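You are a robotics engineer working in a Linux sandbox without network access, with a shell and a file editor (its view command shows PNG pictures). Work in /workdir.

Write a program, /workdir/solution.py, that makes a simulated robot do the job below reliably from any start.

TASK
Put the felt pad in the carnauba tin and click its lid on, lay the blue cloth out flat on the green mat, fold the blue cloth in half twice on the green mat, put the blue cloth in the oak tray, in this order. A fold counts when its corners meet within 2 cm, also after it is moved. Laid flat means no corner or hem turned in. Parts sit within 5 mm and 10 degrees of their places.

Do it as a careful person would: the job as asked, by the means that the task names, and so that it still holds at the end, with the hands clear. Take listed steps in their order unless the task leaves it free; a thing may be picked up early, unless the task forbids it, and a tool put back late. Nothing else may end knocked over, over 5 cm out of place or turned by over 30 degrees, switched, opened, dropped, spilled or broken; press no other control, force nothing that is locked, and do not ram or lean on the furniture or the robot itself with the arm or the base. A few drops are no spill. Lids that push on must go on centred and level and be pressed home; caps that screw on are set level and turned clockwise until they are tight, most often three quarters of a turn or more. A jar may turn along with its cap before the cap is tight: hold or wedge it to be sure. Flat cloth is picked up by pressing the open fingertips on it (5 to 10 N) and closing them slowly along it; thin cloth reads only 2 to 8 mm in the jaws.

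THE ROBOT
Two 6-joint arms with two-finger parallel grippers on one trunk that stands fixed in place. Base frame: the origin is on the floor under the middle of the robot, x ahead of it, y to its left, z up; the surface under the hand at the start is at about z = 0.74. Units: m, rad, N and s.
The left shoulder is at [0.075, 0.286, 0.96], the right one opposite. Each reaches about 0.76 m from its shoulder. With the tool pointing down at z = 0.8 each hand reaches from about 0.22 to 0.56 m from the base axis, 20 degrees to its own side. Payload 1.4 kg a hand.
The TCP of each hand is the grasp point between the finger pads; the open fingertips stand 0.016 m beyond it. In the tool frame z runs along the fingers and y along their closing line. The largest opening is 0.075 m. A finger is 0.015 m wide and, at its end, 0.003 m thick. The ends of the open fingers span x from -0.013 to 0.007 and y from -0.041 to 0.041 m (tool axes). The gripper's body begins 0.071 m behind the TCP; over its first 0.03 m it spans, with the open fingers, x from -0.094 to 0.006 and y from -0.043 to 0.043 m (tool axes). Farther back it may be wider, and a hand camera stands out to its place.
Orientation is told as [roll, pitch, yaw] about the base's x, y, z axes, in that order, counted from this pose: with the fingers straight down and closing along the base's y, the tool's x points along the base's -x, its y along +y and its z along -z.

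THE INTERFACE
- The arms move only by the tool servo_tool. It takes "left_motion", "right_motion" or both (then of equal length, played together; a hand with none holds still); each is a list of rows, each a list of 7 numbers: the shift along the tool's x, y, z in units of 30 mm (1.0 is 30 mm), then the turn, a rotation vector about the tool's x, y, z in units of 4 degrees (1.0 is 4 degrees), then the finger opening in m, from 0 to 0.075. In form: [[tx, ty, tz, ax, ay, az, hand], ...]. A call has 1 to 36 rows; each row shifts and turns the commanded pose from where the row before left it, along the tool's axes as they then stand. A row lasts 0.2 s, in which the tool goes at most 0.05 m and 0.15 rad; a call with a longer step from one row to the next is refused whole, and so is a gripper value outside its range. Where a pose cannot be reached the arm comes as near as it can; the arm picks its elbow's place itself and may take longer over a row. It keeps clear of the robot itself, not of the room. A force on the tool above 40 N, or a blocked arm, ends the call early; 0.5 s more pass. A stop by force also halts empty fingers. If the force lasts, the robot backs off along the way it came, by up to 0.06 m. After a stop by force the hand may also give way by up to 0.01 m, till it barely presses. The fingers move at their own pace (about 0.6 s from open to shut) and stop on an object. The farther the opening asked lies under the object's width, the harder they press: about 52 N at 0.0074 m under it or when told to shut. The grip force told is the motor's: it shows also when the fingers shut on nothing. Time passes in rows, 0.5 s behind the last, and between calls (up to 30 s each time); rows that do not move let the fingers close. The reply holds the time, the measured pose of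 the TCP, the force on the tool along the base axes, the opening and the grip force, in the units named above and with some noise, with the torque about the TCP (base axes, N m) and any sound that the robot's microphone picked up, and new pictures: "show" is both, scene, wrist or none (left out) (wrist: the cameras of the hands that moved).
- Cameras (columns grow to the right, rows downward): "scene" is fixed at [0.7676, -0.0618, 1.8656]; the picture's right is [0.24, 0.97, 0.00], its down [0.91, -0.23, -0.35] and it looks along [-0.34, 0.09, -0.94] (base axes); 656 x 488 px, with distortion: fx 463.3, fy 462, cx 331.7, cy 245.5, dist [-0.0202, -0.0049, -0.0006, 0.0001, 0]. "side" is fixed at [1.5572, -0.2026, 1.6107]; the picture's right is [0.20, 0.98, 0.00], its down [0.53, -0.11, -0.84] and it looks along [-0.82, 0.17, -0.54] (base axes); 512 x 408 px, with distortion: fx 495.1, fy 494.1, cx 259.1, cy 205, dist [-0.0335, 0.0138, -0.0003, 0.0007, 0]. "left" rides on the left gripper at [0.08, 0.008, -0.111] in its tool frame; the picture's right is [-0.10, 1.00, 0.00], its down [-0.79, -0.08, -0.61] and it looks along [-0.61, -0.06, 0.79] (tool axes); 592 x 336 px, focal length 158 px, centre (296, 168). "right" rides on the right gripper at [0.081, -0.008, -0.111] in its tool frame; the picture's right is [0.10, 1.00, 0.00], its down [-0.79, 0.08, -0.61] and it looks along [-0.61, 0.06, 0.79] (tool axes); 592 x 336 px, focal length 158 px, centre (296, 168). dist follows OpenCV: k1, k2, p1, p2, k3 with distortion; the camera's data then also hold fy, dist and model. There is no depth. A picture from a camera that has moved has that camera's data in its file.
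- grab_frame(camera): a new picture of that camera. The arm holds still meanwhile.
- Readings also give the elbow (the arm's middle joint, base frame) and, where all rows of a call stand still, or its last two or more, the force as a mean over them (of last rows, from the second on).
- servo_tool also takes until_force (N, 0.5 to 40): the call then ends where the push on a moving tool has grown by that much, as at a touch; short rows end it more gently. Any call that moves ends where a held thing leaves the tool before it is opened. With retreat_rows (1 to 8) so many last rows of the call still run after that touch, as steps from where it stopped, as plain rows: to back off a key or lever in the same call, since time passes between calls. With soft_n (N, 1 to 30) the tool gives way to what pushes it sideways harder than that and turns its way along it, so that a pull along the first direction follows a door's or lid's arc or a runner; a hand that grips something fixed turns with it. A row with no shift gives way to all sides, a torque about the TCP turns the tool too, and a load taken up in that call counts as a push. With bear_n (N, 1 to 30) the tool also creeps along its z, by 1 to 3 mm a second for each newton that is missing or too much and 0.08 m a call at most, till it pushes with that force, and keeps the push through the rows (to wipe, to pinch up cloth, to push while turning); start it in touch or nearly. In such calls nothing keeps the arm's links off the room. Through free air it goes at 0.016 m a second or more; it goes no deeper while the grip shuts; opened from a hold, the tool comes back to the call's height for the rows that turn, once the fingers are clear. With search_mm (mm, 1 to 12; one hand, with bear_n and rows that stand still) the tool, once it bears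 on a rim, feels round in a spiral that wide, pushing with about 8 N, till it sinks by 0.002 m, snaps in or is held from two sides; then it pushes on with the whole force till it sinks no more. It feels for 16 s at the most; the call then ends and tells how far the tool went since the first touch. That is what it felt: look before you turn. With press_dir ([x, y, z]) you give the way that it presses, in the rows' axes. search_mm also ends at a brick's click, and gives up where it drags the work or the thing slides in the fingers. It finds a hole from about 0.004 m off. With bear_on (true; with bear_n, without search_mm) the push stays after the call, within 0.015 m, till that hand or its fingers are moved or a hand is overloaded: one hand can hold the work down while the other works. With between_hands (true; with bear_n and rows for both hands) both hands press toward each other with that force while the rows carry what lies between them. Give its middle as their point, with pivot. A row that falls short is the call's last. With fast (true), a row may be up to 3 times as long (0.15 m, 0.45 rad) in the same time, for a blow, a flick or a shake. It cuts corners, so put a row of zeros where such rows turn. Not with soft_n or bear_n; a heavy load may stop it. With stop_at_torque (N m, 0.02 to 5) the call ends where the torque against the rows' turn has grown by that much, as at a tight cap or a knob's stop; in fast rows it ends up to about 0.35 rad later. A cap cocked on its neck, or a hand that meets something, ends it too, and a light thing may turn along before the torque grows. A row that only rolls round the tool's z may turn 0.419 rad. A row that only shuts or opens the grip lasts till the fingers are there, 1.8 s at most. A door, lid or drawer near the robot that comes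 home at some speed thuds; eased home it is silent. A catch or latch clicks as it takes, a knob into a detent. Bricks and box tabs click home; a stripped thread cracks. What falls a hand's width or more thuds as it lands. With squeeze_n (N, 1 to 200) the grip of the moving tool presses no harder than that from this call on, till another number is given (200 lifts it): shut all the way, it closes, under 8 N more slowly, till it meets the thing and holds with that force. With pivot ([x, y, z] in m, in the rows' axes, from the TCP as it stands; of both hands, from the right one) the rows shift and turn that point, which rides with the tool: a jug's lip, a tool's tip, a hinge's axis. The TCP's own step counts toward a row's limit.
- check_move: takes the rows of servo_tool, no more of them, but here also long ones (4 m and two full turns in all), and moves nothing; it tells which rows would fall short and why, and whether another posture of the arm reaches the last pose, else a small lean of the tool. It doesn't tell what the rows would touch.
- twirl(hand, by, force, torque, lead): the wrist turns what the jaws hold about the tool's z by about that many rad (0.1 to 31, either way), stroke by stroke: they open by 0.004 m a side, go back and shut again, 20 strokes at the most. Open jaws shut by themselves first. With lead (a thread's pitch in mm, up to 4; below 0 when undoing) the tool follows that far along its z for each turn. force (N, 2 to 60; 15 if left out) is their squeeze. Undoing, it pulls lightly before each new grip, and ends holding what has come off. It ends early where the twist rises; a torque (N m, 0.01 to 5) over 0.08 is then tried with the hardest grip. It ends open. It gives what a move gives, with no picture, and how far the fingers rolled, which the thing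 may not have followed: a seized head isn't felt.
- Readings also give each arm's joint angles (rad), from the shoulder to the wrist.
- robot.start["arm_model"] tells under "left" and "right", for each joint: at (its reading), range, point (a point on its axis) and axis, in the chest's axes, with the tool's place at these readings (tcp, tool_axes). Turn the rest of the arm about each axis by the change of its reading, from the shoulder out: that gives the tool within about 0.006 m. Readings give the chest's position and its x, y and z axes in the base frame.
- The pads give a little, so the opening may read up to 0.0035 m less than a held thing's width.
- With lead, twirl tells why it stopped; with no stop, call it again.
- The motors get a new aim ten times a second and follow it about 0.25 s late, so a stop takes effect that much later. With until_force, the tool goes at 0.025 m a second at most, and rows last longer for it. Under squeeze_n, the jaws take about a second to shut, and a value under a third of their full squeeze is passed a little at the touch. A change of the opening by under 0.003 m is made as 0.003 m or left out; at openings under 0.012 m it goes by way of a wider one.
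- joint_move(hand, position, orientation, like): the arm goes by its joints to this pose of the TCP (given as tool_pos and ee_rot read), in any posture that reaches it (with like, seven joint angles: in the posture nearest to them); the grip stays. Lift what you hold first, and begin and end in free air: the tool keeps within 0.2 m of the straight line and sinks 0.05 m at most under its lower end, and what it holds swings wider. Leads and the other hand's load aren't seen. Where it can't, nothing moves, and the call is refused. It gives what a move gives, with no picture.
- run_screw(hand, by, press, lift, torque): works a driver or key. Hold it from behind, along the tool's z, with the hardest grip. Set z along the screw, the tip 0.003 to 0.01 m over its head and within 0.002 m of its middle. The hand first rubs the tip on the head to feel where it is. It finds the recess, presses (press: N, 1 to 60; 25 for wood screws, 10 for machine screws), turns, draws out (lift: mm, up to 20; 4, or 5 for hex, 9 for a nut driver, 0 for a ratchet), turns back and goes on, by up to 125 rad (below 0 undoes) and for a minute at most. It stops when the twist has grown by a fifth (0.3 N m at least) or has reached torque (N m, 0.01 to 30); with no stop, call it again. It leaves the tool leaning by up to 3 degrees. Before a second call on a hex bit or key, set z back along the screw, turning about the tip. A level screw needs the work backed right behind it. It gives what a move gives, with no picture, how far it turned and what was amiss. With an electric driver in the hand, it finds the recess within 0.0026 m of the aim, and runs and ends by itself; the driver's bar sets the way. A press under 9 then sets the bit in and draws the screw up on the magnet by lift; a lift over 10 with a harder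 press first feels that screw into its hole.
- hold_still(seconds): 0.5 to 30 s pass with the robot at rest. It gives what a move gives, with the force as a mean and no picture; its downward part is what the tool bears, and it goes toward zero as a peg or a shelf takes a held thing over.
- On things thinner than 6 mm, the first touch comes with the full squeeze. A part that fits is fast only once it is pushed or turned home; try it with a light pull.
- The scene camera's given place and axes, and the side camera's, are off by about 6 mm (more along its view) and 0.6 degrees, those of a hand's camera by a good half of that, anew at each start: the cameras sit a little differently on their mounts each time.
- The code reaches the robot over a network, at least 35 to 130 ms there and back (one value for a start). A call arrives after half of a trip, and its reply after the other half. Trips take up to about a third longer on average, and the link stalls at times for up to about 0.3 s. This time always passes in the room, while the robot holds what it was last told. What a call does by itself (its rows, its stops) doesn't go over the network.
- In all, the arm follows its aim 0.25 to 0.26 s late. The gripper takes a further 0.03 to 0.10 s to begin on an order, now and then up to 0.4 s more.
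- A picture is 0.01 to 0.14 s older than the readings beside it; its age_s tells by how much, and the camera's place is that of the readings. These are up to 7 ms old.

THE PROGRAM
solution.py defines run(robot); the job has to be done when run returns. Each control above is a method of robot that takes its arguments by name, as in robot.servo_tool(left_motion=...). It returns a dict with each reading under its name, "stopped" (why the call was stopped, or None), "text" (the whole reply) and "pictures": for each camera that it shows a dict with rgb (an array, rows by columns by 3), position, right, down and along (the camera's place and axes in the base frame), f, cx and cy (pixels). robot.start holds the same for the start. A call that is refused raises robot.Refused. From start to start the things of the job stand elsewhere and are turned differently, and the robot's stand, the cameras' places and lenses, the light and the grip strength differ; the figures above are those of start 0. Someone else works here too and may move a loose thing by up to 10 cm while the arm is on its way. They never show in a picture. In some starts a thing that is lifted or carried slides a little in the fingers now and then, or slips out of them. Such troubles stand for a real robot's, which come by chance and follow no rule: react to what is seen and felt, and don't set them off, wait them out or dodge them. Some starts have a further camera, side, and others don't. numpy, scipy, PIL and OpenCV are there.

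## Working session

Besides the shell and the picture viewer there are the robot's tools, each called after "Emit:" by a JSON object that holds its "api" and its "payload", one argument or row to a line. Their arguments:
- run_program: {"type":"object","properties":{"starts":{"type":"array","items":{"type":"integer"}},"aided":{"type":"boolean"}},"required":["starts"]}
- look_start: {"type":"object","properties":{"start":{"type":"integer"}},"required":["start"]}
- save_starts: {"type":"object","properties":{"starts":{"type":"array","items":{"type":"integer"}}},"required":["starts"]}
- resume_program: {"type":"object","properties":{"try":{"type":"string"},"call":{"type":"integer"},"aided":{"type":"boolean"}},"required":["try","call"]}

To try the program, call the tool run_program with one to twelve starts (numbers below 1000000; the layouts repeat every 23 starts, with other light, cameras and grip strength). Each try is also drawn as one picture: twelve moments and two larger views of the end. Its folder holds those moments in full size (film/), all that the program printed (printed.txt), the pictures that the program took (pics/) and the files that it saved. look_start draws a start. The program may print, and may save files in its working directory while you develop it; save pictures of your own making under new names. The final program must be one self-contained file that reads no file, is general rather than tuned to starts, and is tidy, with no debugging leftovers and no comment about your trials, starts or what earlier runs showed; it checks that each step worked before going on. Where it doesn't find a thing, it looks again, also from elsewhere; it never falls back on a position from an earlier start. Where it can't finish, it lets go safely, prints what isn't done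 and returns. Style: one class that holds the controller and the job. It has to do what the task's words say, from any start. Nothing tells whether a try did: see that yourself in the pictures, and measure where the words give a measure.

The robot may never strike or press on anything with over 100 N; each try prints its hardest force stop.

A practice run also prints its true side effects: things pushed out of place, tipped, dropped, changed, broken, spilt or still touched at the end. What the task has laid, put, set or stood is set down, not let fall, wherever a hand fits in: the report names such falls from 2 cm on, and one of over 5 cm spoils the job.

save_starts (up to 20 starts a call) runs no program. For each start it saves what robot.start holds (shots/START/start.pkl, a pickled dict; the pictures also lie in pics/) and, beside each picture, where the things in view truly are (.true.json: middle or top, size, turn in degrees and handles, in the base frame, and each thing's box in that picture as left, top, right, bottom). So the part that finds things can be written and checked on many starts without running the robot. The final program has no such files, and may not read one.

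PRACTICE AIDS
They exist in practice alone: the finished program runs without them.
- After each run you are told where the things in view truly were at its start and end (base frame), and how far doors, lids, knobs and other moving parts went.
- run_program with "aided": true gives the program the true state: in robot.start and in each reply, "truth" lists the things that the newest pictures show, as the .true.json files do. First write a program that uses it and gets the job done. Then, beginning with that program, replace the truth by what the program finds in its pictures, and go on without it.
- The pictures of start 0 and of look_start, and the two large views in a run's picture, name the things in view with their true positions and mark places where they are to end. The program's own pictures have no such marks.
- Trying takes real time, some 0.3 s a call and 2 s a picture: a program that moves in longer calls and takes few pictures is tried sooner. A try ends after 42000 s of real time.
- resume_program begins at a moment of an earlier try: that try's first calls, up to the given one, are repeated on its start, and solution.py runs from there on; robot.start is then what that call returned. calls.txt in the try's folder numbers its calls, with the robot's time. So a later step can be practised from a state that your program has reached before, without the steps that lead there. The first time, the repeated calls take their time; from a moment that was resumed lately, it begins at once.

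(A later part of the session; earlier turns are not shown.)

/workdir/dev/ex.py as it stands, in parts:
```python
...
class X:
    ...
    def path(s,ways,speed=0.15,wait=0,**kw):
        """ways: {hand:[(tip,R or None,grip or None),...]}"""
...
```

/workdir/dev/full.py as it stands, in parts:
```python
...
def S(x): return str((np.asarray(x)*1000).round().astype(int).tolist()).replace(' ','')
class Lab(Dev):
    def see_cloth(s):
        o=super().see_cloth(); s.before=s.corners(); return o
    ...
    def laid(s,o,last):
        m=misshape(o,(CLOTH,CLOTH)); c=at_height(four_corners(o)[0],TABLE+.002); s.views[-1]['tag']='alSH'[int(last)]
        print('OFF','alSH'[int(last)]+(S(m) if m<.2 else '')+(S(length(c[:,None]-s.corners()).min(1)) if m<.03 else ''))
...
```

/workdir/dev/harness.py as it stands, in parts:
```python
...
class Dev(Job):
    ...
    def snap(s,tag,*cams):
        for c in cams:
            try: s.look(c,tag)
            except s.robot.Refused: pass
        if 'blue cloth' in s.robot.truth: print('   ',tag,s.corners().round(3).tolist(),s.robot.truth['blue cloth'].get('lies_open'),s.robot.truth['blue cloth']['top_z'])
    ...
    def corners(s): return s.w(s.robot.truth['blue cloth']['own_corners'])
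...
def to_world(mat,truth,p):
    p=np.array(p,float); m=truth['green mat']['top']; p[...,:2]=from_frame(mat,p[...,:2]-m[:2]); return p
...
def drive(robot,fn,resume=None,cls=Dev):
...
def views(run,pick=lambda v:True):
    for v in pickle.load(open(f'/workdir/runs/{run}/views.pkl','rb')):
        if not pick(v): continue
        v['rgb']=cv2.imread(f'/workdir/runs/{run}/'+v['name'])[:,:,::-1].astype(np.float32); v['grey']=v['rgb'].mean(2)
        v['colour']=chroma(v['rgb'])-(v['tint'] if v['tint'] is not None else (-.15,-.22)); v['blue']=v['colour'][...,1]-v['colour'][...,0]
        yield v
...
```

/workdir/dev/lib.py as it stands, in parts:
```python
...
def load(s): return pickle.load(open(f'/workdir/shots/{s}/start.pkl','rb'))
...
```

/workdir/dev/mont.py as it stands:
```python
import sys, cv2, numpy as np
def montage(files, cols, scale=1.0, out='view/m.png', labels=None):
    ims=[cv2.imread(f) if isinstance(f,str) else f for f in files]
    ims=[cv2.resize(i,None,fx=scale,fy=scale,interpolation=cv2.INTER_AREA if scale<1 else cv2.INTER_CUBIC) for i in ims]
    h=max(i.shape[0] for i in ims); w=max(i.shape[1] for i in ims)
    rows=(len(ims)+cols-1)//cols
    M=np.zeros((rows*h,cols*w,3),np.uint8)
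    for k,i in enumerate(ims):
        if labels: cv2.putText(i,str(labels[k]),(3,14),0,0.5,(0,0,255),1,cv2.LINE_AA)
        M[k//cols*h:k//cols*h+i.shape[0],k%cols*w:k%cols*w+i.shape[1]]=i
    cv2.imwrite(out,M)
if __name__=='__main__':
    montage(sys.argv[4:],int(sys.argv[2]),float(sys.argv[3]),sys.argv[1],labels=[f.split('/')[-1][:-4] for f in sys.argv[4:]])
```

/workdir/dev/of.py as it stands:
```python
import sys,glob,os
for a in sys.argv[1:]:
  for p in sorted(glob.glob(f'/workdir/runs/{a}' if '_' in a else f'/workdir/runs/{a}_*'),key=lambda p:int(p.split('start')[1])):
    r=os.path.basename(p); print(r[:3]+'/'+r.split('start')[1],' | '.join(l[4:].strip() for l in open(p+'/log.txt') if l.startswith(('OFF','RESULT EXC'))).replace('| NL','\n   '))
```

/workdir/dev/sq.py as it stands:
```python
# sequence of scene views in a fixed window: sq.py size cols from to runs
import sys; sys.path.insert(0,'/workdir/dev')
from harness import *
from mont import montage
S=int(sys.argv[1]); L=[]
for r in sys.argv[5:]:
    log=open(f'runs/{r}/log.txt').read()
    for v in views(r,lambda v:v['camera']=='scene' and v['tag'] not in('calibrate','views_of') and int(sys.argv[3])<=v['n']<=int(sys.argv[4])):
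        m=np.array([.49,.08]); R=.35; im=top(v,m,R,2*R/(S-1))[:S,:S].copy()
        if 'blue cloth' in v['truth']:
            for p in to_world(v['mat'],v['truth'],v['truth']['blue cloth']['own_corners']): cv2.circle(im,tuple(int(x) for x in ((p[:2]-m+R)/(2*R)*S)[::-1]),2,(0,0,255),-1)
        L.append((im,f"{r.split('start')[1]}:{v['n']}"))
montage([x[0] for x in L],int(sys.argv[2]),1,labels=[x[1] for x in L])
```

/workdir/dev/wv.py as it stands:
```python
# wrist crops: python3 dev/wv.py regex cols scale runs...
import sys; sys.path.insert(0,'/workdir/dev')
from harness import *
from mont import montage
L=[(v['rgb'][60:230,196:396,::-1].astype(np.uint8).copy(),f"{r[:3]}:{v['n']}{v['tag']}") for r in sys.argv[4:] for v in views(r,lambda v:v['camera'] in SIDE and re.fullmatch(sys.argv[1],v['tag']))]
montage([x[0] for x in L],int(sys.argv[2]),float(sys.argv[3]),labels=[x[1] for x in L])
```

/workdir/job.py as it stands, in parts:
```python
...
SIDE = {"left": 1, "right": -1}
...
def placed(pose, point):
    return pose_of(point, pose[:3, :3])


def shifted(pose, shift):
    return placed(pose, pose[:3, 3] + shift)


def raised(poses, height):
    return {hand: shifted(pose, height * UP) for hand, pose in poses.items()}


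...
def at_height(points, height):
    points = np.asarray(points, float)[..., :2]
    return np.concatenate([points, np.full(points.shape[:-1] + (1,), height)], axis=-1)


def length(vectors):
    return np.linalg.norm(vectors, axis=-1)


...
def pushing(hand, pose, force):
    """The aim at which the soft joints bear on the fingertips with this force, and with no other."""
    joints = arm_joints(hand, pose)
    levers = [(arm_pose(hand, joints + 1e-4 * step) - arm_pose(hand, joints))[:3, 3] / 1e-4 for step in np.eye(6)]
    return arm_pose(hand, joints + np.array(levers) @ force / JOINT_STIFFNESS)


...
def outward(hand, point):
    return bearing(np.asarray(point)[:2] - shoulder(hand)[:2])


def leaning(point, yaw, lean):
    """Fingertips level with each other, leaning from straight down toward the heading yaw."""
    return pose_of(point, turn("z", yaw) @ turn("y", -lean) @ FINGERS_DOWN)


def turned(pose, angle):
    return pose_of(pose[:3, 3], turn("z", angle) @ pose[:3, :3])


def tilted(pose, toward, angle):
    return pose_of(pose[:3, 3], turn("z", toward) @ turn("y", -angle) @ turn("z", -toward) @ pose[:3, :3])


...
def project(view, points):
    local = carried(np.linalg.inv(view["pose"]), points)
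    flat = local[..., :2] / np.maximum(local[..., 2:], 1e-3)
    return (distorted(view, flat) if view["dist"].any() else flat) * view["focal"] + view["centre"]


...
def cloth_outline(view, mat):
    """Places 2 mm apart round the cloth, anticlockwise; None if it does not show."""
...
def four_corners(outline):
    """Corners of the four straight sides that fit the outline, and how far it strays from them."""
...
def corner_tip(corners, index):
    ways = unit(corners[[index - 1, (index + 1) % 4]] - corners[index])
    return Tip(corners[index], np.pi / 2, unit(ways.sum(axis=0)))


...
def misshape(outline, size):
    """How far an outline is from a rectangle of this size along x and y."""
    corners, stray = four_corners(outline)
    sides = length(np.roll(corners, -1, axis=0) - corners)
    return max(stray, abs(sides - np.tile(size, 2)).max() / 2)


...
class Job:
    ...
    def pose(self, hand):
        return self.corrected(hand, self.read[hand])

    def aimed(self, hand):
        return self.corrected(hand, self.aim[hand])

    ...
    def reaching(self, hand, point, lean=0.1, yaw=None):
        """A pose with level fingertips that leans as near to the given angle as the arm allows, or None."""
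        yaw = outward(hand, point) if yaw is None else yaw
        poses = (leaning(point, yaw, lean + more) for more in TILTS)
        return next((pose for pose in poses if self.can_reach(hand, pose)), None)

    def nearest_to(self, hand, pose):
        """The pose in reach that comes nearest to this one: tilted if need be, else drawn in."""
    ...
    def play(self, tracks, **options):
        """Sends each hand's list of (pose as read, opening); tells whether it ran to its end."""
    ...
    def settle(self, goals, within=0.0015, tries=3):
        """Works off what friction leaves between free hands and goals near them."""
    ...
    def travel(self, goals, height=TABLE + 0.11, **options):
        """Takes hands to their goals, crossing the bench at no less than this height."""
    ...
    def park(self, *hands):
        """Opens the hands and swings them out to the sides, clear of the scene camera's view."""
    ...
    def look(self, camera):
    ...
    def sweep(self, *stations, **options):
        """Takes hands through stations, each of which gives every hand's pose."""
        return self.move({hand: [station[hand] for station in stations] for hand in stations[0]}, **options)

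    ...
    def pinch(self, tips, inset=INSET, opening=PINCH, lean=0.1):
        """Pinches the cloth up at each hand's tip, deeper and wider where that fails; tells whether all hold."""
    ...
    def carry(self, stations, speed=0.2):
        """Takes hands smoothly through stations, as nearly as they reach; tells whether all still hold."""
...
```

```bash
cd /workdir; python3 dev/of.py 069 | sed 's/ | / /g; s/LT EXC.*/EXC/'
```

```text
069/0 pad t53 [2,-2,8] t88 [0,0,18] 
    H a67 a7[1,6,5,5] l9[13,4,3,8] S3[5,4,1,2] 
    flat t291 #144 0.98 w 2.9 2.9 dx [30,33,-27,-40] drop [136,136,132,122] g -1 f1 #159 [[-10,5,3],[1,3,6]] 
    sw #166 [[-5,-9,5],[-5,2,7]] (0.06, 0.036) idx [3 2 0 1] one [18,19,-26,-25] [-31,-32,-32,-32] w 8.3 4.2 dx [31,33,-41,-44] drop [176,131,176,121] g 2 f2 #188 [[-21,-47,0],[40,-48,3],[-9,50,3],[-11,46,7]] =109 
    H87 a90 a29[66,22,14,12] H83 a109 a29[37,9,3,49] a18[45,14,12,5] l11[34,10,2,15] S11[35,4,3,5] S12[37,5,3,4] a22[42,10,33,1] l10[35,7,1,10] S11[35,5,2,3] S13[37,5,2,3] a19[41,10,25,0] l12[36,6,2,14] S12[36,4,4,6] S12[38,5,1,4] H a a29[70,30,9,1] l17[5,36,3,4] a20[4,24,14,1] l15[8,34,6,6] S12[5,28,4,3] S9[6,24,6,5] a13[3,26,15,1] l14[12,29,7,10] S12[7,29,5,2] S10[5,25,9,5] EXC
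069/1 pad t54 [2,0,8] t88 [0,0,18] 
    H a a52 H a111 a38 l8[12,1,5,6] S5[6,7,6,4] S5[7,7,5,4] 
    flat t398 #199 0.96 w 2.9 2.9 dx [41,27,-27,-28] drop [133,134,132,132] g 1 f1 #216 [[-2,5,9],[7,7,8]] 
    sw #223 [[-5,-1,6],[-6,7,7]] (0.05, 0) idx [3 2 0 1] one [9,11,-22,-23] [-28,-29,-36,-35] w 4.5 4.8 dx [39,41,-53,-60] drop [113,113,116,85] g 0 f2 #244 [[-3,4,0],[5,-1,1],[9,-6,7],[-12,3,19]] =25 
    H94 H92 a93 H96 a a84 a58 H a a a23[18,11,51,22] a52 l19[8,7,43,10] a31 l26[14,5,44,14] a42 H74 a62 a38 H91 EXC
069/2 pad t53 [3,0,8] t83 [0,0,18] 
    H a H H101 a99 H78 a126 H111 H119 a a43 a28[14,23,12,46] l38 a62 a81 a24[13,12,35,50] l21[13,10,22,22] H65 a78 a30[79,12,11,25] EXC
069/3 pad t52 [2,1,8] t87 [0,0,18] 
    H a31 l23[11,5,58,24] a77 H121 a H a a H106 a16[6,9,21,7] l11[16,7,5,9] S5[6,7,3,6] S10[9,8,3,7] a11[3,9,7,5] l H a68 l21[29,14,16,13] a28[43,23,25,9] l16[25,11,18,2] S8[11,7,17,6] S12[12,8,16,6] a19[5,31,16,4] EXC
069/4 pad t57 [0,0,8] t192 [0,0,18] EXC
069/5 pad t52 [2,0,8] t111 [0,0,18] 
    H a a a11[5,10,7,9] l10[2,6,5,12] S9[4,8,3,5] S5[3,4,3,4] 
    flat t374 #197 0.99 w 2.8 2.5 dx [26,28,-45,-29] drop [138,134,130,133] g 2 f1 #212 [[4,-4,3],[-6,-3,4]] 
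    sw #219 [[3,3,3],[3,-5,5]] (0.05, 0) idx [2 3 1 0] one [10,11,-20,-21] [-32,-32,-31,-31] w 4.8 4.5 dx [32,37,-58,-61] drop [134,117,110,103] g -4 f2 #238 [[-13,-12,0],[22,-8,4],[-3,9,9],[-6,10,13]] =36 
    H94 H83 a96 a a26[6,26,19,46] l20[9,12,14,36] a22[7,2,13,37] l23[8,9,67,14] H89 a H a a a31 a24[33,11,12,69] a44 a26[36,14,6,65] H92 a a39 EXC
069/6 pad t54 [0,0,8] t89 [0,0,18] 
    H138 a a62 H99 a43 a23[53,9,9,7] l25[21,25,10,8] a20[26,7,11,5] l9[20,3,7,5] S8[18,4,5,2] S11[16,6,4,2] a21[25,29,9,2] l10[16,2,8,4] S8[7,3,6,1] S5[4,6,4,3] 
    flat t633 #281 0.96 w 2.7 2.7 dx [22,28,-40,-26] drop [148,129,116,129] g 0 f1 #297 [[2,-9,5],[29,7,1]] 
    sw #304 [[9,0,6],[-5,28,2]] (0.06, 0.036) idx [3 2 1 0] one [10,9,-20,-14] [-36,-36,-41,-40] w 12.9 3.1 dx [16,15,-34,-29] f2 #326 [[43,-32,0],[-36,39,0],[-37,18,0],[30,-25,2]] =106 
    H97 H91 a101 a106 a103 a114 a89 a24[14,23,9,9] a16[30,11,5,8] l20[5,11,14,8] H a62 l22[7,10,24,8] a35 l14[14,6,26,13] S18[21,5,24,7] a39 l15[14,5,29,13] S16[21,6,26,3] a35 l16[14,6,30,10] H110 EXC
069/7 pad t74 [2,-1,8] t108 [0,0,18] 
    H a54 l48 a61 l47 a29[78,15,29,8] l38 a15[20,13,29,7] l10[13,30,3,9] S8[11,10,3,3] S5[16,7,2,4] 
    flat t562 #255 0.99 w 2.7 2.7 dx [26,29,-49,-30] drop [137,135,135,129] g 0 f1 #269 [[0,-3,4],[0,-16,7]] 
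    sw #276 [[3,0,4],[15,3,7]] (0.05, 0) idx [2 3 1 0] one [8,9,-19,-20] [-30,-30,-28,-33] w 4.7 5.9 dx [30,37,-56,-58] drop [138,118,101,109] g 0 f2 #295 [[1,1,0],[24,-7,4],[-17,-1,11],[-8,7,16]] =42 
    H110 H115 H118 H125 H93 H84 a93 a38 l11[16,11,7,6] S5[6,9,6,1] S7[8,9,3,2] a29[5,8,49,2] l10[12,7,9,2] S4[5,6,5,1] S7[8,6,2,2] 
    flat t1184 #483 0.95 w 3.5 2.7 dx [42,27,-25,-25] drop [132,129,134,134] g 3 f1 #497 [[5,12,1],[10,12,2]] 
    sw #504 [[-10,3,1],[-12,9,3]] (0.06, 0.036) idx [1 2 0 3] one [11,12,-21,-20] [-23,-25,-40,-37] w 4.7 3.5 dx [36,44,-32,-40] drop [108,106,160,127] g 5 f2 #526 [[55,-25,0],[-44,25,0],[22,-11,0],[-33,11,3]] =111
069/11 pad t55 [0,1,8] t114 [0,0,18] 
    H98 a107 a30 l13[15,4,6,18] S4[5,1,4,9] 
    flat t303 #171 0.99 w 2.9 2.9 dx [29,26,-30,-30] drop [134,130,132,134] g 0 f1 #187 [[4,0,12],[2,2,1]] 
    sw #194 [[0,3,11],[-5,3,1]] (0.05, 0) idx [3 2 0 1] one [10,10,-15,-15] [-26,-27,-30,-29] w 4.2 4.4 dx [39,39,-46,-58] drop [121,124,122,101] g -5 f2 #215 [[-1,5,0],[8,-5,7],[5,-3,8],[-12,3,9]] =22 
    H83 a91 H102 a80 a32 H144 a47 a20[8,13,31,4] l13[10,6,4,11] S10[6,4,4,7] S4[3,5,3,3] 
    flat t838 #376 0.98 w 3.2 3.2 dx [29,40,-47,-31] drop [140,129,129,126] g 1 f1 #390 [[-4,11,4],[-13,-10,3]] 
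    sw #397 [[-11,-3,5],[10,-14,3]] (0.06, 0.036) idx [3 2 1 0] one [0,0,0,0] [0,0,0,0] f2 #416 [[-127,-44,0],[125,50,3],[-139,-49,4],[140,43,7]] =293 
    H114 a99 a28[39,18,23,5] l20[26,5,20,13] a20[25,15,18,52] a21[24,4,12,17] a25[18,13,19,47] a24[16,4,61,8] a31 H a a24[14,16,3,7] a18[35,14,8,8] l23[17,6,3,8] a20[43,12,22,4] l14[39,9,3,13] S12[43,5,1,6] S14[47,4,2,4] a22[59,12,6,3] l13[38,9,5,12] S10[42,6,3,7] S13[46,4,2,4] H a93 EXC
069/12 pad t58 [0,-2,8] t93 [0,0,18] 
    H106 a a44 H a19[8,6,46,17] a28[10,10,28,34] l17[4,8,44,4] a16[2,8,29,4] l14[7,6,38,22] S14[8,4,33,11] S12[4,6,36,7] a43 l14[8,6,36,10] S11[5,6,32,2] S11[4,6,32,3] a28[5,9,15,23] H a43 a33 H a H a H EXC
069/16 pad t55 [0,0,8] t88 [0,0,18] 
    H111 a a66 a27[2,11,8,4] l42 a31 l39 H a a54 a68 a34 l53 H67 a109 a30 l43 a43 a58 a60 EXC
069/21 pad t54 [1,1,8] t88 [0,0,18] 
    H126 a111 a86 a H a a19[14,2,8,22] a14[13,5,27,18] l9[15,3,22,4] S6[10,2,21,3] S5[8,2,19,5] 
    flat t543 #250 0.96 w 3.4 2.9 dx [31,29,-24,-48] drop [136,133,129,121] g 1 f1 #267 [[-13,1,17],[5,7,3]] 
    sw #274 [[-2,-13,17],[-7,5,4]] (0.05, 0) idx [1 2 0 3] one [6,9,-10,-9] [-33,-34,-34,-34] w 5.2 4.2 dx [34,36,-40,-45] drop [120,111,130,102] g 2 f2 #294 [[14,-15,0],[-7,13,0],[-2,7,1],[-5,-5,5]] =35 
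    H123 a98 a57 a H93 a H127 a a29[17,70,22,6] a90 H a54 a72 l27[11,75,20,7] a43 l26[9,71,21,5] a51 l33 a54 H EXC
```

```bash
cd /workdir; python3 dev/sq.py 140 11 0 999 069_start2 069_start16 069_start12
```

```text
(no output)
```

View /workdir/view/m.png

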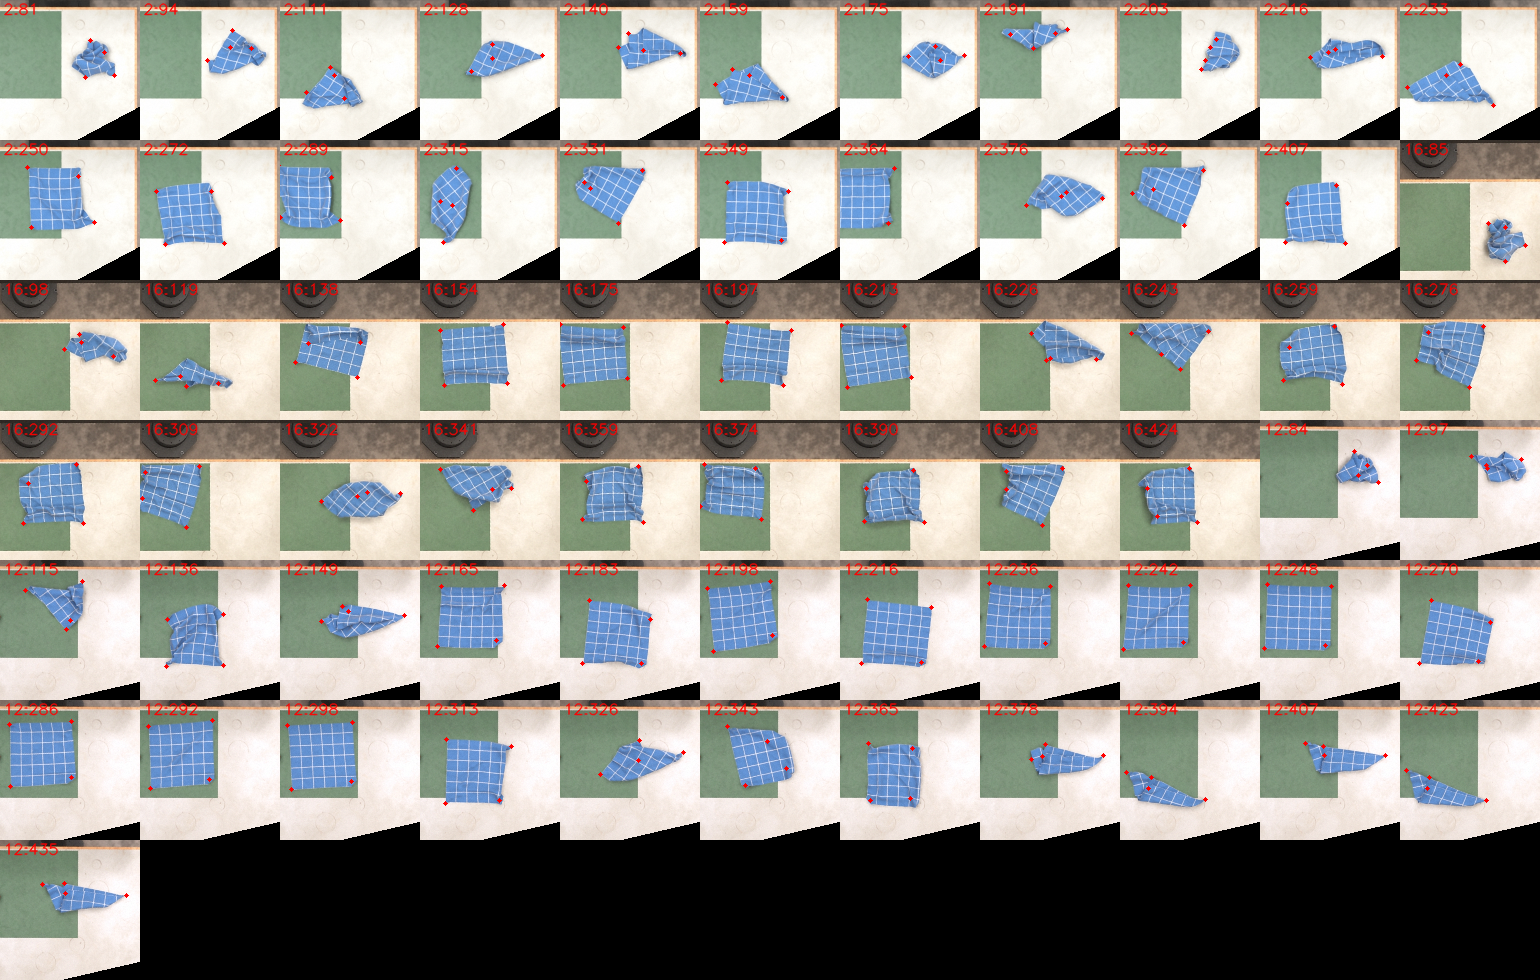

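```bash
cd /workdir; cat >> dev/full.py <<'E'
    def peer(s,hand,p,tag,lean=0.3,dist=.05,yaw=None):
        yaw=outward(hand,p) if yaw is None else yaw; P=leaning(p,yaw,lean); P=s.nearest_to(hand,shifted(P,-dist*(P[:3,:3]@[-.85,0,.52])))
        s.travel({hand:P},opening=OPEN,rest=2,height=P[2,3]); s.look(hand,tag)
    def shake(s,hands,d,n=3):
        tr={h:[(shifted(s.aim[h],k*np.array(d)),s.opening[h]) for k in [1,1,0,0]*n] for h in hands}; s.play(tr,fast=True)
E
cat > solution.py <<'E'
import sys; sys.path.insert(0,'/workdir/dev')
from full import *
def exp(j):
    o=j.see_cloth(); c=four_corners(o)[0]; j.laid(o,1); k=length(j.corners()[:,:2]-c[2]).argmin()
    j.peer('left',at_height(c[2],TABLE+.01),'p0')
    t=corner_tip(c,2); j.pinch({'left':t},.10); g=j.grips['left']
    P=j.nearest_to('left',placed(g,[.5,.05,TABLE+.14])); j.carry([{'left':P}]); print('OFF',S(j.corners()[k]-j.tip('left')))
    for i,l in enumerate((.5,1.)): j.peer('right',j.corners()[k],'p%d'%(i+1),l,.07,yaw=.9+.5*i)
    j.snap('h','left','scene','side'); j.park('right')
    for d in ([0,0,.1],[.1,0,0]):
        j.shake(['left'],d); j.snap('s','left'); print('OFF',S(j.corners()[k]-j.tip('left')))
    j.peer('right',j.corners()[k],'p3',.8,.07)
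def run(robot): drive(robot,exp,resume=('069_start12',198),cls=Lab)
E
sed -n '196,200p' runs/069_start12/calls.txt | cut -c1-150
```

```text
196 423.4 s servo_tool
197 427.6 s servo_tool
198 427.8 s grab_frame
199 428.1 s check_move
200 436.4 s servo_tool
```

Emit:
{"api": "resume_program", "payload": {
  "try": "069_start12",
  "call": 198,
  "aided": true
}}

```text
start 12: the program ran to its end; ended at 471 s after 28 calls; force stops 0; side effects: polishing cloth is still touched; picture: runs/070_start12/film.png
truly, at the start (base frame, m): felt pad middle [0.382, -0.345, 0.757], turned 147.0 degrees; carnauba tin lid middle [0.4, -0.197, 0.765], turned 57.0 degrees; blue cloth middle [0.4, 0.231, 0.76], its own corners [[0.376, 0.287, 0.741], [0.306, 0.224, 0.741], [0.427, 0.244, 0.786], [0.46, 0.341, 0.741]], 21% lying open; green mat top [0.42, -0.08, 0.74], turned -90.0 degrees; oak tray top [0.353, -0.352, 0.748], turned 147.0 degrees; oak tray middle [0.376, -0.317, 0.756], turned 147.0 degrees; carnauba wax tin middle [0.48, -0.248, 0.769], turned 147.0 degrees
truly, at the end (base frame, m): carnauba tin lid middle [0.552, -0.367, 0.787], turned 50.0 degrees; blue cloth middle [0.48, 0.033, 0.809], its own corners [[0.61, 0.057, 0.743], [0.505, 0.094, 0.855], [0.498, 0.143, 0.744], [0.357, -0.116, 0.741]], 36% lying open; green mat top [0.42, -0.08, 0.74], turned -90.0 degrees; oak tray top [0.43, -0.477, 0.748], turned 150.0 degrees; carnauba wax tin middle [0.552, -0.367, 0.769], turned 149.0 degrees; oak tray middle [0.451, -0.44, 0.756], turned 150.0 degrees
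 real 136 cpu 2
```

```bash
cd /workdir; python3 dev/of.py 070; cat > dev/cv.py <<'E'
# crops round a true corner: cv.py run corner_index half scale cols
import sys; sys.path.insert(0,'/workdir/dev')
from harness import *
from mont import montage
L=[];H=int(sys.argv[3])
for v in views(sys.argv[1],lambda v:v['camera'] in SIDE):
    p=to_world(v['mat'],v['truth'],v['truth']['blue cloth']['own_corners'])[int(sys.argv[2])]; u=project(v,p)
    L.append((cv2.getRectSubPix(v['rgb'][:,:,::-1].astype(np.uint8).copy(),(2*H,2*H),tuple(map(float,u))),f"{v['n']}{v['tag']}"))
montage([x[0] for x in L],int(sys.argv[5]),float(sys.argv[4]),labels=[x[1] for x in L])
E
python3 dev/cv.py 070_start12 1 55 3 4
```

```text
070/12 l17[4,8,44,4] | [7,14,-72] | [-1,19,-76] | [-2,19,-76]
```

View /workdir/view/m.png

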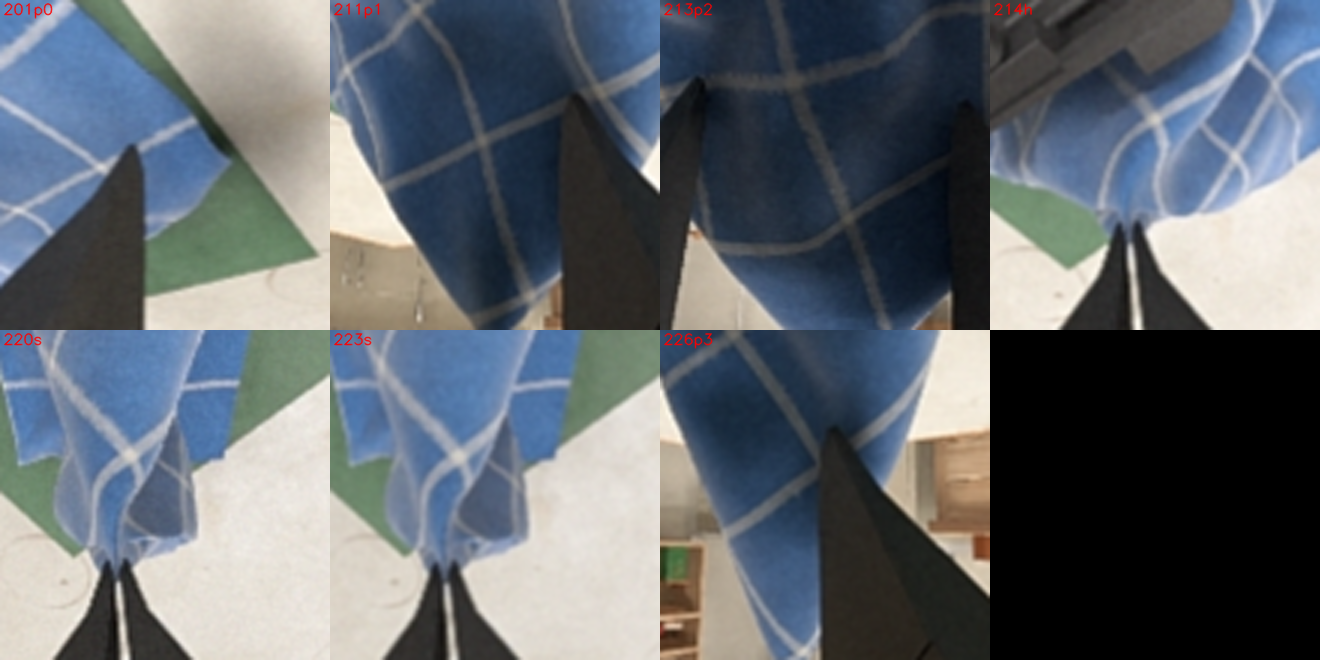

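```bash
cd /workdir; grep '^#' runs/070_start12/log.txt | cut -c1-120 | tail -14; python3 dev/mont.py view/m.png 2 1.1 runs/070_start12/v/{211,213,216,226}*
```

```text
#205 t441+2.0 sweep l[0.489 0.042 0.741] F[ 1 -1  7] w38.1 g0 
#206 t444+3.6 sweep l[0.489 0.042 0.741] F[-1  1  6] w1.8 g29 
#207 t446+1.5 sweep l[0.489 0.043 0.754] F[ 4 -2  0] w1.8 g29 
#208 t448+2.2 sweep l[0.497 0.051 0.872] F[-2  0 -1] w1.8 g29 
#209 t452+4.4 peer r[ 0.466 -0.017  0.81 ] F[ 0 -1  0] w75.0 g0  right hand out of reach, approached as far as the arm c
#210 t453+0.9 aim_here r[ 0.467 -0.017  0.811] F[0 0 0] w75.0 g0 
#212 t456+2.8 peer r[0.492 0.008 0.773] F[1 0 0] w75.0 g0 
#217 t462+5.9 park r[ 0.179 -0.548  0.978] F[ 0  0 -2] w75.0 g0 
#218 t463+0.9 shake l[0.5   0.051 0.933] F[ 2 -2 -1] w1.8 g29  left hand out of reach, approached as far as the arm can:
#219 t464+0.9 aim_here l[0.498 0.051 0.93 ] F[-3  2 -2] w1.8 g29 
#221 t465+1.0 shake l[0.5   0.052 0.933] F[-1  0  0] w1.8 g29  left hand out of reach, approached as far as the arm can:
#222 t466+0.9 aim_here l[0.499 0.052 0.932] F[-1  1 -1] w1.8 g29 
#224 t470+4.4 peer r[ 0.457 -0.032  0.847] F[-1 -1  0] w75.0 g0  right hand out of reach, approached as far as the arm c
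#225 t471+0.8 aim_here r[ 0.457 -0.033  0.847] F[0 0 0] w75.0 g0 
```

View /workdir/view/m.png

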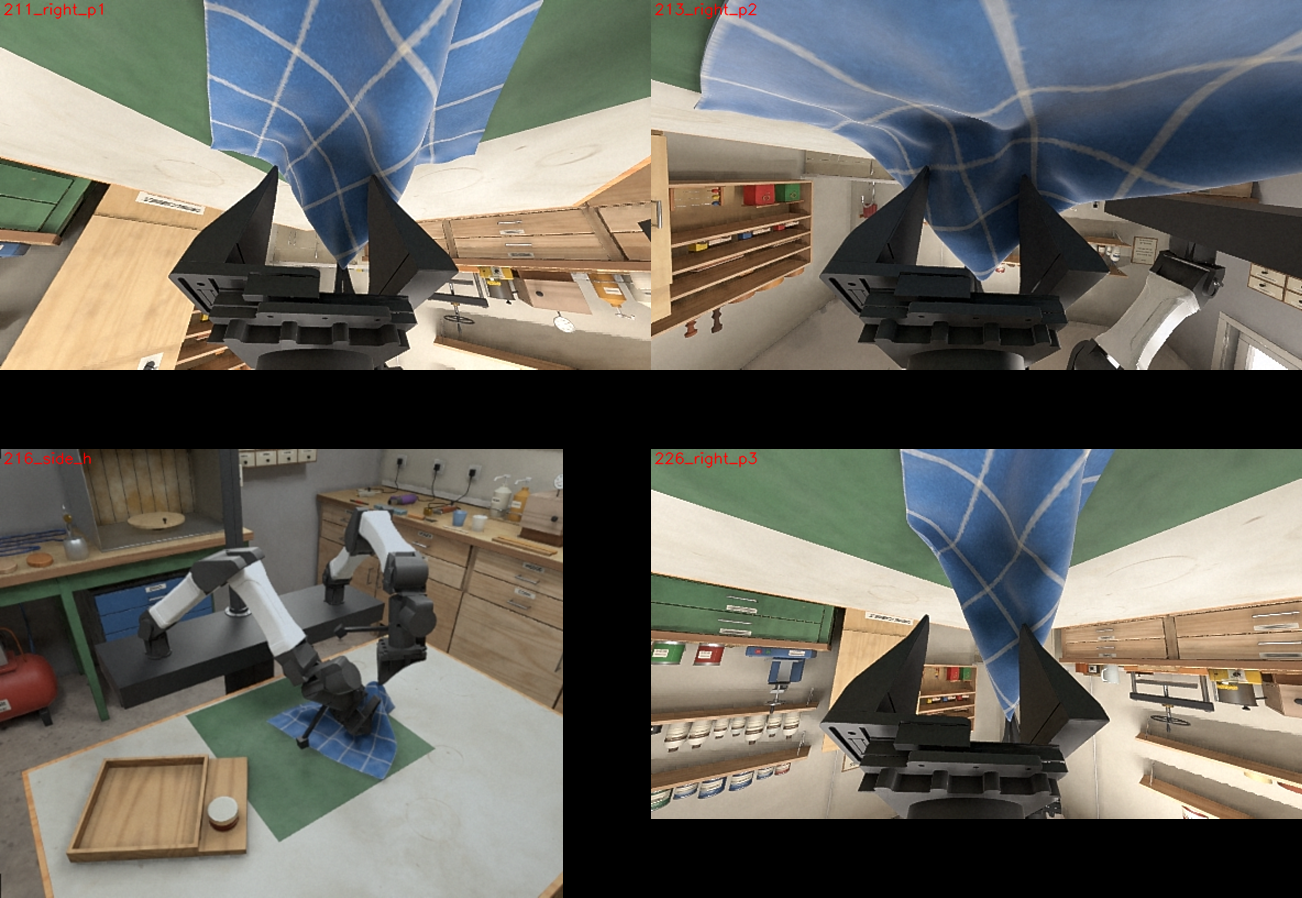

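```bash
cd /workdir; cat > solution.py <<'E'
import sys; sys.path.insert(0,'/workdir/dev')
from full import *
def exp(j):
    o=j.see_cloth(); c=four_corners(o)[0]; k=1
    t=corner_tip(c,2); j.pinch({'left':t},.10); g=j.grips['left']
    P=j.nearest_to('left',tilted(turned(placed(g,[.5,.12,TABLE+.14]),-2.7),-.4,.5)); j.carry([{'left':P}]); print('OFF',S(j.corners()[k]-j.tip('left')))
    j.peer('right',j.corners()[k],'p1',.5,.02); R=j.aimed('right'); j.go('right',shifted(R,[-.05,-.1,0]))
    for d in ([0,0,.07],[.1,0,0]):
        j.shake(['left'],d); j.go('right',R,rest=2); j.look('right','s'); print('OFF',S(j.corners()[k]-j.tip('left'))); j.go('right',shifted(R,[-.05,-.1,0]))
def run(robot): drive(robot,exp,resume=('069_start12',198),cls=Lab)
E
```

```text
(no output)
```

Emit:
{"api": "resume_program", "payload": {
  "try": "069_start12",
  "call": 198,
  "aided": true
}}

```text
start 12: the program ran to its end; ended at 470 s after 21 calls; force stops 0; side effects: polishing cloth is still touched; picture: runs/071_start12/film.png
truly, at the start (base frame, m): felt pad middle [0.382, -0.345, 0.757], turned 147.0 degrees; carnauba tin lid middle [0.4, -0.197, 0.765], turned 57.0 degrees; blue cloth middle [0.4, 0.231, 0.76], its own corners [[0.376, 0.287, 0.741], [0.306, 0.224, 0.741], [0.427, 0.244, 0.786], [0.46, 0.341, 0.741]], 21% lying open; green mat top [0.42, -0.08, 0.74], turned -90.0 degrees; oak tray top [0.353, -0.352, 0.748], turned 147.0 degrees; oak tray middle [0.376, -0.317, 0.756], turned 147.0 degrees; carnauba wax tin middle [0.48, -0.248, 0.769], turned 147.0 degrees
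truly, at the end (base frame, m): carnauba tin lid middle [0.552, -0.367, 0.787], turned 50.0 degrees; blue cloth middle [0.511, 0.13, 0.777], its own corners [[0.611, 0.142, 0.751], [0.521, 0.096, 0.815], [0.571, 0.239, 0.747], [0.377, 0.026, 0.741]], 31% lying open; green mat top [0.42, -0.08, 0.74], turned -90.0 degrees; oak tray top [0.43, -0.477, 0.748], turned 150.0 degrees; carnauba wax tin middle [0.552, -0.367, 0.769], turned 149.0 degrees; oak tray middle [0.451, -0.44, 0.756], turned 150.0 degrees
 real 144 cpu 1
```

```bash
cd /workdir; python3 dev/of.py 071; grep -c reach runs/071_start12/log.txt; python3 dev/wv.py '.*' 3 2.4 071_start12
```

```text
071/12 [35,16,-62] | [1,-37,-72] | [12,-43,-63]
1
```

View /workdir/view/m.png

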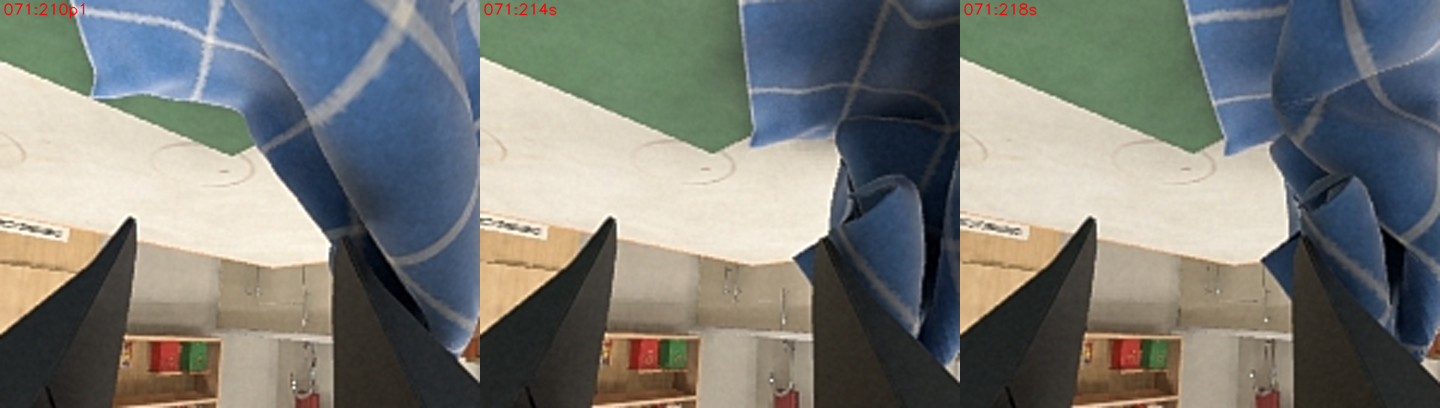

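```bash
cd /workdir; cat > dev/wg.py <<'E'
import sys,glob,re,collections
for p in sorted(glob.glob(f'runs/{sys.argv[1]}_*/log.txt'))[:int(sys.argv[2])]:
    prev={'l':75,'r':75}; out={'l':[],'r':[]}
    for l in open(p):
        for h,w,g in re.findall(r' ([lr])\[[^\]]*\] F\[[^\]]*\] w([\d.]+) g(-?\d+)',l):
            if prev[h]>25 and float(w)<15 and ' sweep' in l: out[h].append(f'{w}/{g}')
            prev[h]=float(w)
    print(p[9:-8],'L',*out['l'][:14],'R',*out['r'][:8])
E
python3 dev/wg.py 069 12; grep -h "ST=\|squeeze" runs/067*/log.txt | head -5; python3 dev/of.py 067 | cut -c1-700
```

```text
start0 L 0.0/20 2.2/23 11.2/9 2.7/11 2.1/24 2.9/11 11.7/7 2.9/10 9.2/6 2.7/11 2.5/8 11.2/9 7.8/7 0.0/18 R 10.6/8 2.2/25 2.4/24 2.9/12 4.2/11 6.5/10 7.6/5 0.0/8
start1 L 2.2/11 4.8/0 2.6/11 2.6/11 2.9/11 2.2/31 5.1/0 13.1/0 2.6/22 2.6/11 2.9/35 2.6/11 6.4/2 10.2/10 R 1.9/16 3.2/11 1.9/25 2.9/11 5.1/0 4.8/11 1.9/45 5.8/1
start11 L 10.8/9 3.0/8 9.9/8 2.5/9 5.5/0 10.4/0 3.4/11 10.8/1 2.9/8 12.0/2 2.5/27 2.5/8 1.9/26 3.2/9 R 3.8/10 2.1/24 2.7/11 4.7/1 4.4/9 11.6/1 12.5/0 0.0/42
start12 L 3.7/12 3.2/57 0.0/19 4.6/6 2.9/8 2.9/8 6.3/0 2.9/8 10.9/0 2.5/9 0.0/11 2.2/6 2.5/25 2.1/28 R 3.0/8 3.7/9 1.9/32 5.6/0 1.8/31 11.5/0 0.0/32 2.4/9
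start16 L 5.8/0 12.2/1 13.8/0 2.6/9 2.9/8 0.0/4 5.4/0 2.9/8 2.2/33 11.5/6 3.2/9 1.9/29 2.6/22 1.6/24 R 10.9/0 11.8/1 2.2/26 0.0/22 2.6/9 2.2/26 1.9/31 3.8/10
start2 L 2.4/8 11.3/10 2.5/13 7.3/10 3.2/10 13.0/6 2.4/8 3.4/9 4.1/10 5.2/1 3.5/11 2.3/8 2.5/10 2.6/28 R 4.4/12 7.7/8 10.2/12 7.0/1 0.0/18 3.5/9 2.8/8 2.8/28
start21 L 10.3/8 9.7/6 2.3/20 5.5/0 3.4/9 6.8/0 3.2/9 2.1/28 6.5/0 6.0/2 5.3/0 6.9/5 2.1/9 2.9/21 R 3.1/19 2.1/8 2.3/31 9.0/11 0.0/20 2.2/18 2.9/8 6.2/0
start3 L 0.0/42 2.6/9 2.4/8 5.5/2 6.2/0 1.9/32 11.0/1 2.4/24 3.4/8 2.6/25 0.0/36 3.4/10 2.4/8 0.0/12 R 2.2/7 5.5/1 6.7/0 13.9/0 2.4/26 2.4/9 2.9/10 2.4/9
start4 L R
start5 L 3.9/12 11.2/0 0.0/9 2.8/11 3.1/9 2.8/8 7.3/5 2.2/26 7.6/10 5.0/10 5.9/1 3.1/23 6.4/0 2.8/9 R 2.8/9 13.7/1 2.8/8 1.4/34 2.8/28 4.5/11 2.5/9 5.9/0
start6 L 0.0/7 2.6/22 10.4/9 2.7/11 2.6/12 2.7/12 2.0/28 2.4/26 2.0/24 2.6/12 13.8/0 5.8/0 12.9/6 8.5/0 R 11.9/6 10.5/5 3.2/11 1.9/29 2.0/29 2.9/12 2.0/21 13.8/1
start7 L 0.0/4 11.3/6 5.9/0 7.0/0 2.3/10 2.3/61 2.0/22 2.7/8 2.3/9 2.7/12 2.7/31 4.7/11 5.1/8 10.9/3 R 6.6/0 5.5/1 2.7/9 9.4/11 2.7/30 2.3/27 2.7/8 0.0/0
067/0 0.003 200 3.3/11 3.3/11 | 0.002 200 3.2/20 3.2/20 | 0.001 200 7.8/14 7.6/14 | LT EXC TypeError("'NoneType' object is not subscriptable")
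067/7 0.003 200 3.5/1 3.5/1 | 0.002 200 2.3/30 2.3/29 | 0.001 200 2.3/59 2.3/60 | 0.0004 200 2.7/60 2.7/60 | 0 6 3.5/9 3.5/9 | 0 15 3.1/18 3.1/18 | 0 200 2.7/60 2.7/60
067/11 0.003 200 3.0/4 2.9/3 | 0.002 200 3.2/10 3.2/10 | 0.001 200 6.5/7 3.4/56 | 0.0004 200 6.5/18 6.3/18 | 0 6 3.2/10 3.2/9 | 0 15 6.7/0 3.0/18 | 0 200 1.7/55 1.5/55
```

```bash
cd /workdir; cat > dev/kn.py <<'E'
import sys,glob; sys.path.insert(0,'/workdir/dev')
from full import *
for p in sorted(glob.glob(f'runs/{sys.argv[1]}*/views.pkl')):
    r=p.split('/')[1]; out=[]; St=pickle.load(open(f'runs/{r}/states.pkl','rb')); prev=None
    for v in views(r,lambda v:v['camera']=='scene' and v['tag'] in('a','l','H','see_cloth','f2','f1')):
        t=to_world(v['mat'],v['truth'],v['truth']['blue cloth']['own_corners']); o=cloth_outline(v,v['mat'])
        if o is None: continue
        if prev is not None and v['tag'] in 'alH':
            G=[g[:3,3] for h,g in St[v['n']]['grips'].items() if g is not None and (v['tag']!='H' or h=='left')]
            held=''.join(str(i) for i in range(4) if any(length(prev[i,:2]-g[:2])<.04 for g in G))
            c=at_height(four_corners(o)[0],TABLE+.002); e=length(c[:,None]-t).min(0)
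            out.append(v['tag']+held+(S(e) if misshape(o,(CLOTH,CLOTH))<.03 else ''))
        else: out.append(v['tag'][:2])
        prev=t
    print(r[9:],*out[:26])
E
python3 dev/kn.py 069
```

```text
0 se H1 a a[1,6,5,5] l03[13,4,3,8] f1 f2 se H a a2[14,12,66,22] H a a[9,3,49,37] a[14,12,5,45] l23[10,2,15,34] a[10,33,1,42] l23[7,1,10,35] a[10,25,0,41] l23[6,2,14,36] H a a[70,1,9,30] l[5,4,3,36] a[4,1,14,24] l01[8,6,6,34]
1 se H a a H a a l03[12,1,5,6] f1 f2 se H H a H a3 a a H a a a[11,18,22,51] a l[7,8,10,43] a l[5,14,14,44]
11 se H a0 a0 l03[15,4,6,18] f1 f2 se H a H a a0 H a a12[13,8,4,31] l12[6,10,11,4] f1 f2 se H a2 a[5,23,18,39] l[13,20,5,26] a[52,18,15,25] a[17,12,4,24]
12 se H a a H a[6,46,17,8] a[10,28,34,10] l[8,44,4,4] a[8,29,4,2] l23[6,38,22,7] a l23[6,36,10,8] a01[9,15,23,5] H a a H a H a H0
16 se H a a a[11,2,4,8] l a l H a a a a l H a a l a a a2
2 se H a H13 H1 a H a H H a a a[14,23,12,46] l a a a01[50,13,12,35] l01[22,13,10,22] H a a12[79,12,11,25]
21 se H a a a H a1 a[14,22,8,2] a[13,18,27,5] l01[15,4,22,3] f1 f2 se H a a a H a H a2 a[22,70,17,6] a H a a
3 se H a l[11,5,58,24] a H a H a a23 H a[6,7,21,9] l01[16,9,5,7] a[3,5,7,9] l H a l[16,14,29,13] a[25,23,43,9] l23[18,11,25,2] a01[16,31,5,4]
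4
5 se H a a03 a[10,5,9,7] l12[6,2,12,5] f1 f2 se H H a a a[19,26,6,46] l[14,12,9,36] a[13,2,7,37] l[67,9,8,14] H a H a a a a[69,12,11,33] a a[65,6,14,36]
6 se H a a H a a[53,9,9,7] l[21,25,10,8] a[26,7,11,5] l03[20,3,7,5] a[25,29,9,2] l03[16,2,8,4] f1 f2 se H H1 a a a a a a[23,14,9,9] a[11,30,8,5] l12[11,5,8,14] H
7 se H a l a l a[15,78,8,29] l a[13,20,7,29] l12[30,13,9,3] f1 f2 se H H H H12 H H a1 a l01[16,6,7,11] a[5,2,49,8] l01[12,2,9,7] f1 f2
```

```bash
cd /workdir; cat > solution.py <<'E'
import sys; sys.path.insert(0,'/workdir/dev')
from full import *
def exp(j):
    o=j.see_cloth(); c=four_corners(o)[0]; k=1; u=corner_tip(c,2).inward; U=at_height(u,0)
    for F in (2,3,4):
        end=o[np.argmin(o@u)]; p=j.corners()[k,:2]; p=p+u*((end-p)@u)
        L=j.reaching('left',at_height(p+.025*u,TABLE+.003)); R=j.reaching('right',at_height(p+.2*u,TABLE+.001),.3)
        j.travel(raised({'left':L,'right':R},.02),opening=0.); j.settle(raised({'left':L,'right':R},.02),tries=1)
        j.sweep({'left':L,'right':R},{'left':pushing('left',L,-F*UP),'right':pushing('right',R,-14*UP)},rows=3)
        j.sweep({'left':pushing('left',L,-F*UP-F*U),'right':pushing('right',shifted(R,.005*U),-14*UP+12*U)},{'left':pushing('left',L,-F*UP-F*U),'right':pushing('right',shifted(R,.05*U),-14*UP+12*U)},rows=8)
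        j.look('left','d'); j.sweep(raised({h:j.pose(h) for h in SIDE},.04)); j.look('left','e'); o=j.see_cloth(); print('OFF',S(length(j.corners()[k,:2]-o).min()))
def run(robot): drive(robot,exp,resume=('069_start12',198),cls=Lab)
E
```

```text
(no output)
```

Emit:
{"api": "resume_program", "payload": {
  "try": "069_start12",
  "call": 198,
  "aided": true
}}

```text
start 12: the program ran to its end; ended at 499 s after 28 calls; force stops 0; side effects: none; picture: runs/072_start12/film.png
truly, at the start (base frame, m): felt pad middle [0.382, -0.345, 0.757], turned 147.0 degrees; carnauba tin lid middle [0.4, -0.197, 0.765], turned 57.0 degrees; blue cloth middle [0.4, 0.231, 0.76], its own corners [[0.376, 0.287, 0.741], [0.306, 0.224, 0.741], [0.427, 0.244, 0.786], [0.46, 0.341, 0.741]], 21% lying open; green mat top [0.42, -0.08, 0.74], turned -90.0 degrees; oak tray top [0.353, -0.352, 0.748], turned 147.0 degrees; oak tray middle [0.376, -0.317, 0.756], turned 147.0 degrees; carnauba wax tin middle [0.48, -0.248, 0.769], turned 147.0 degrees
truly, at the end (base frame, m): carnauba tin lid middle [0.552, -0.367, 0.787], turned 50.0 degrees; blue cloth middle [0.288, -0.17, 0.745], its own corners [[0.417, -0.274, 0.741], [0.433, -0.085, 0.741], [0.243, 0.028, 0.746], [0.166, -0.261, 0.689]], 63% lying open; green mat top [0.42, -0.08, 0.74], turned -90.0 degrees; oak tray top [0.43, -0.477, 0.748], turned 150.0 degrees; oak tray middle [0.451, -0.44, 0.756], turned 150.0 degrees
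 real 147 cpu 1
```

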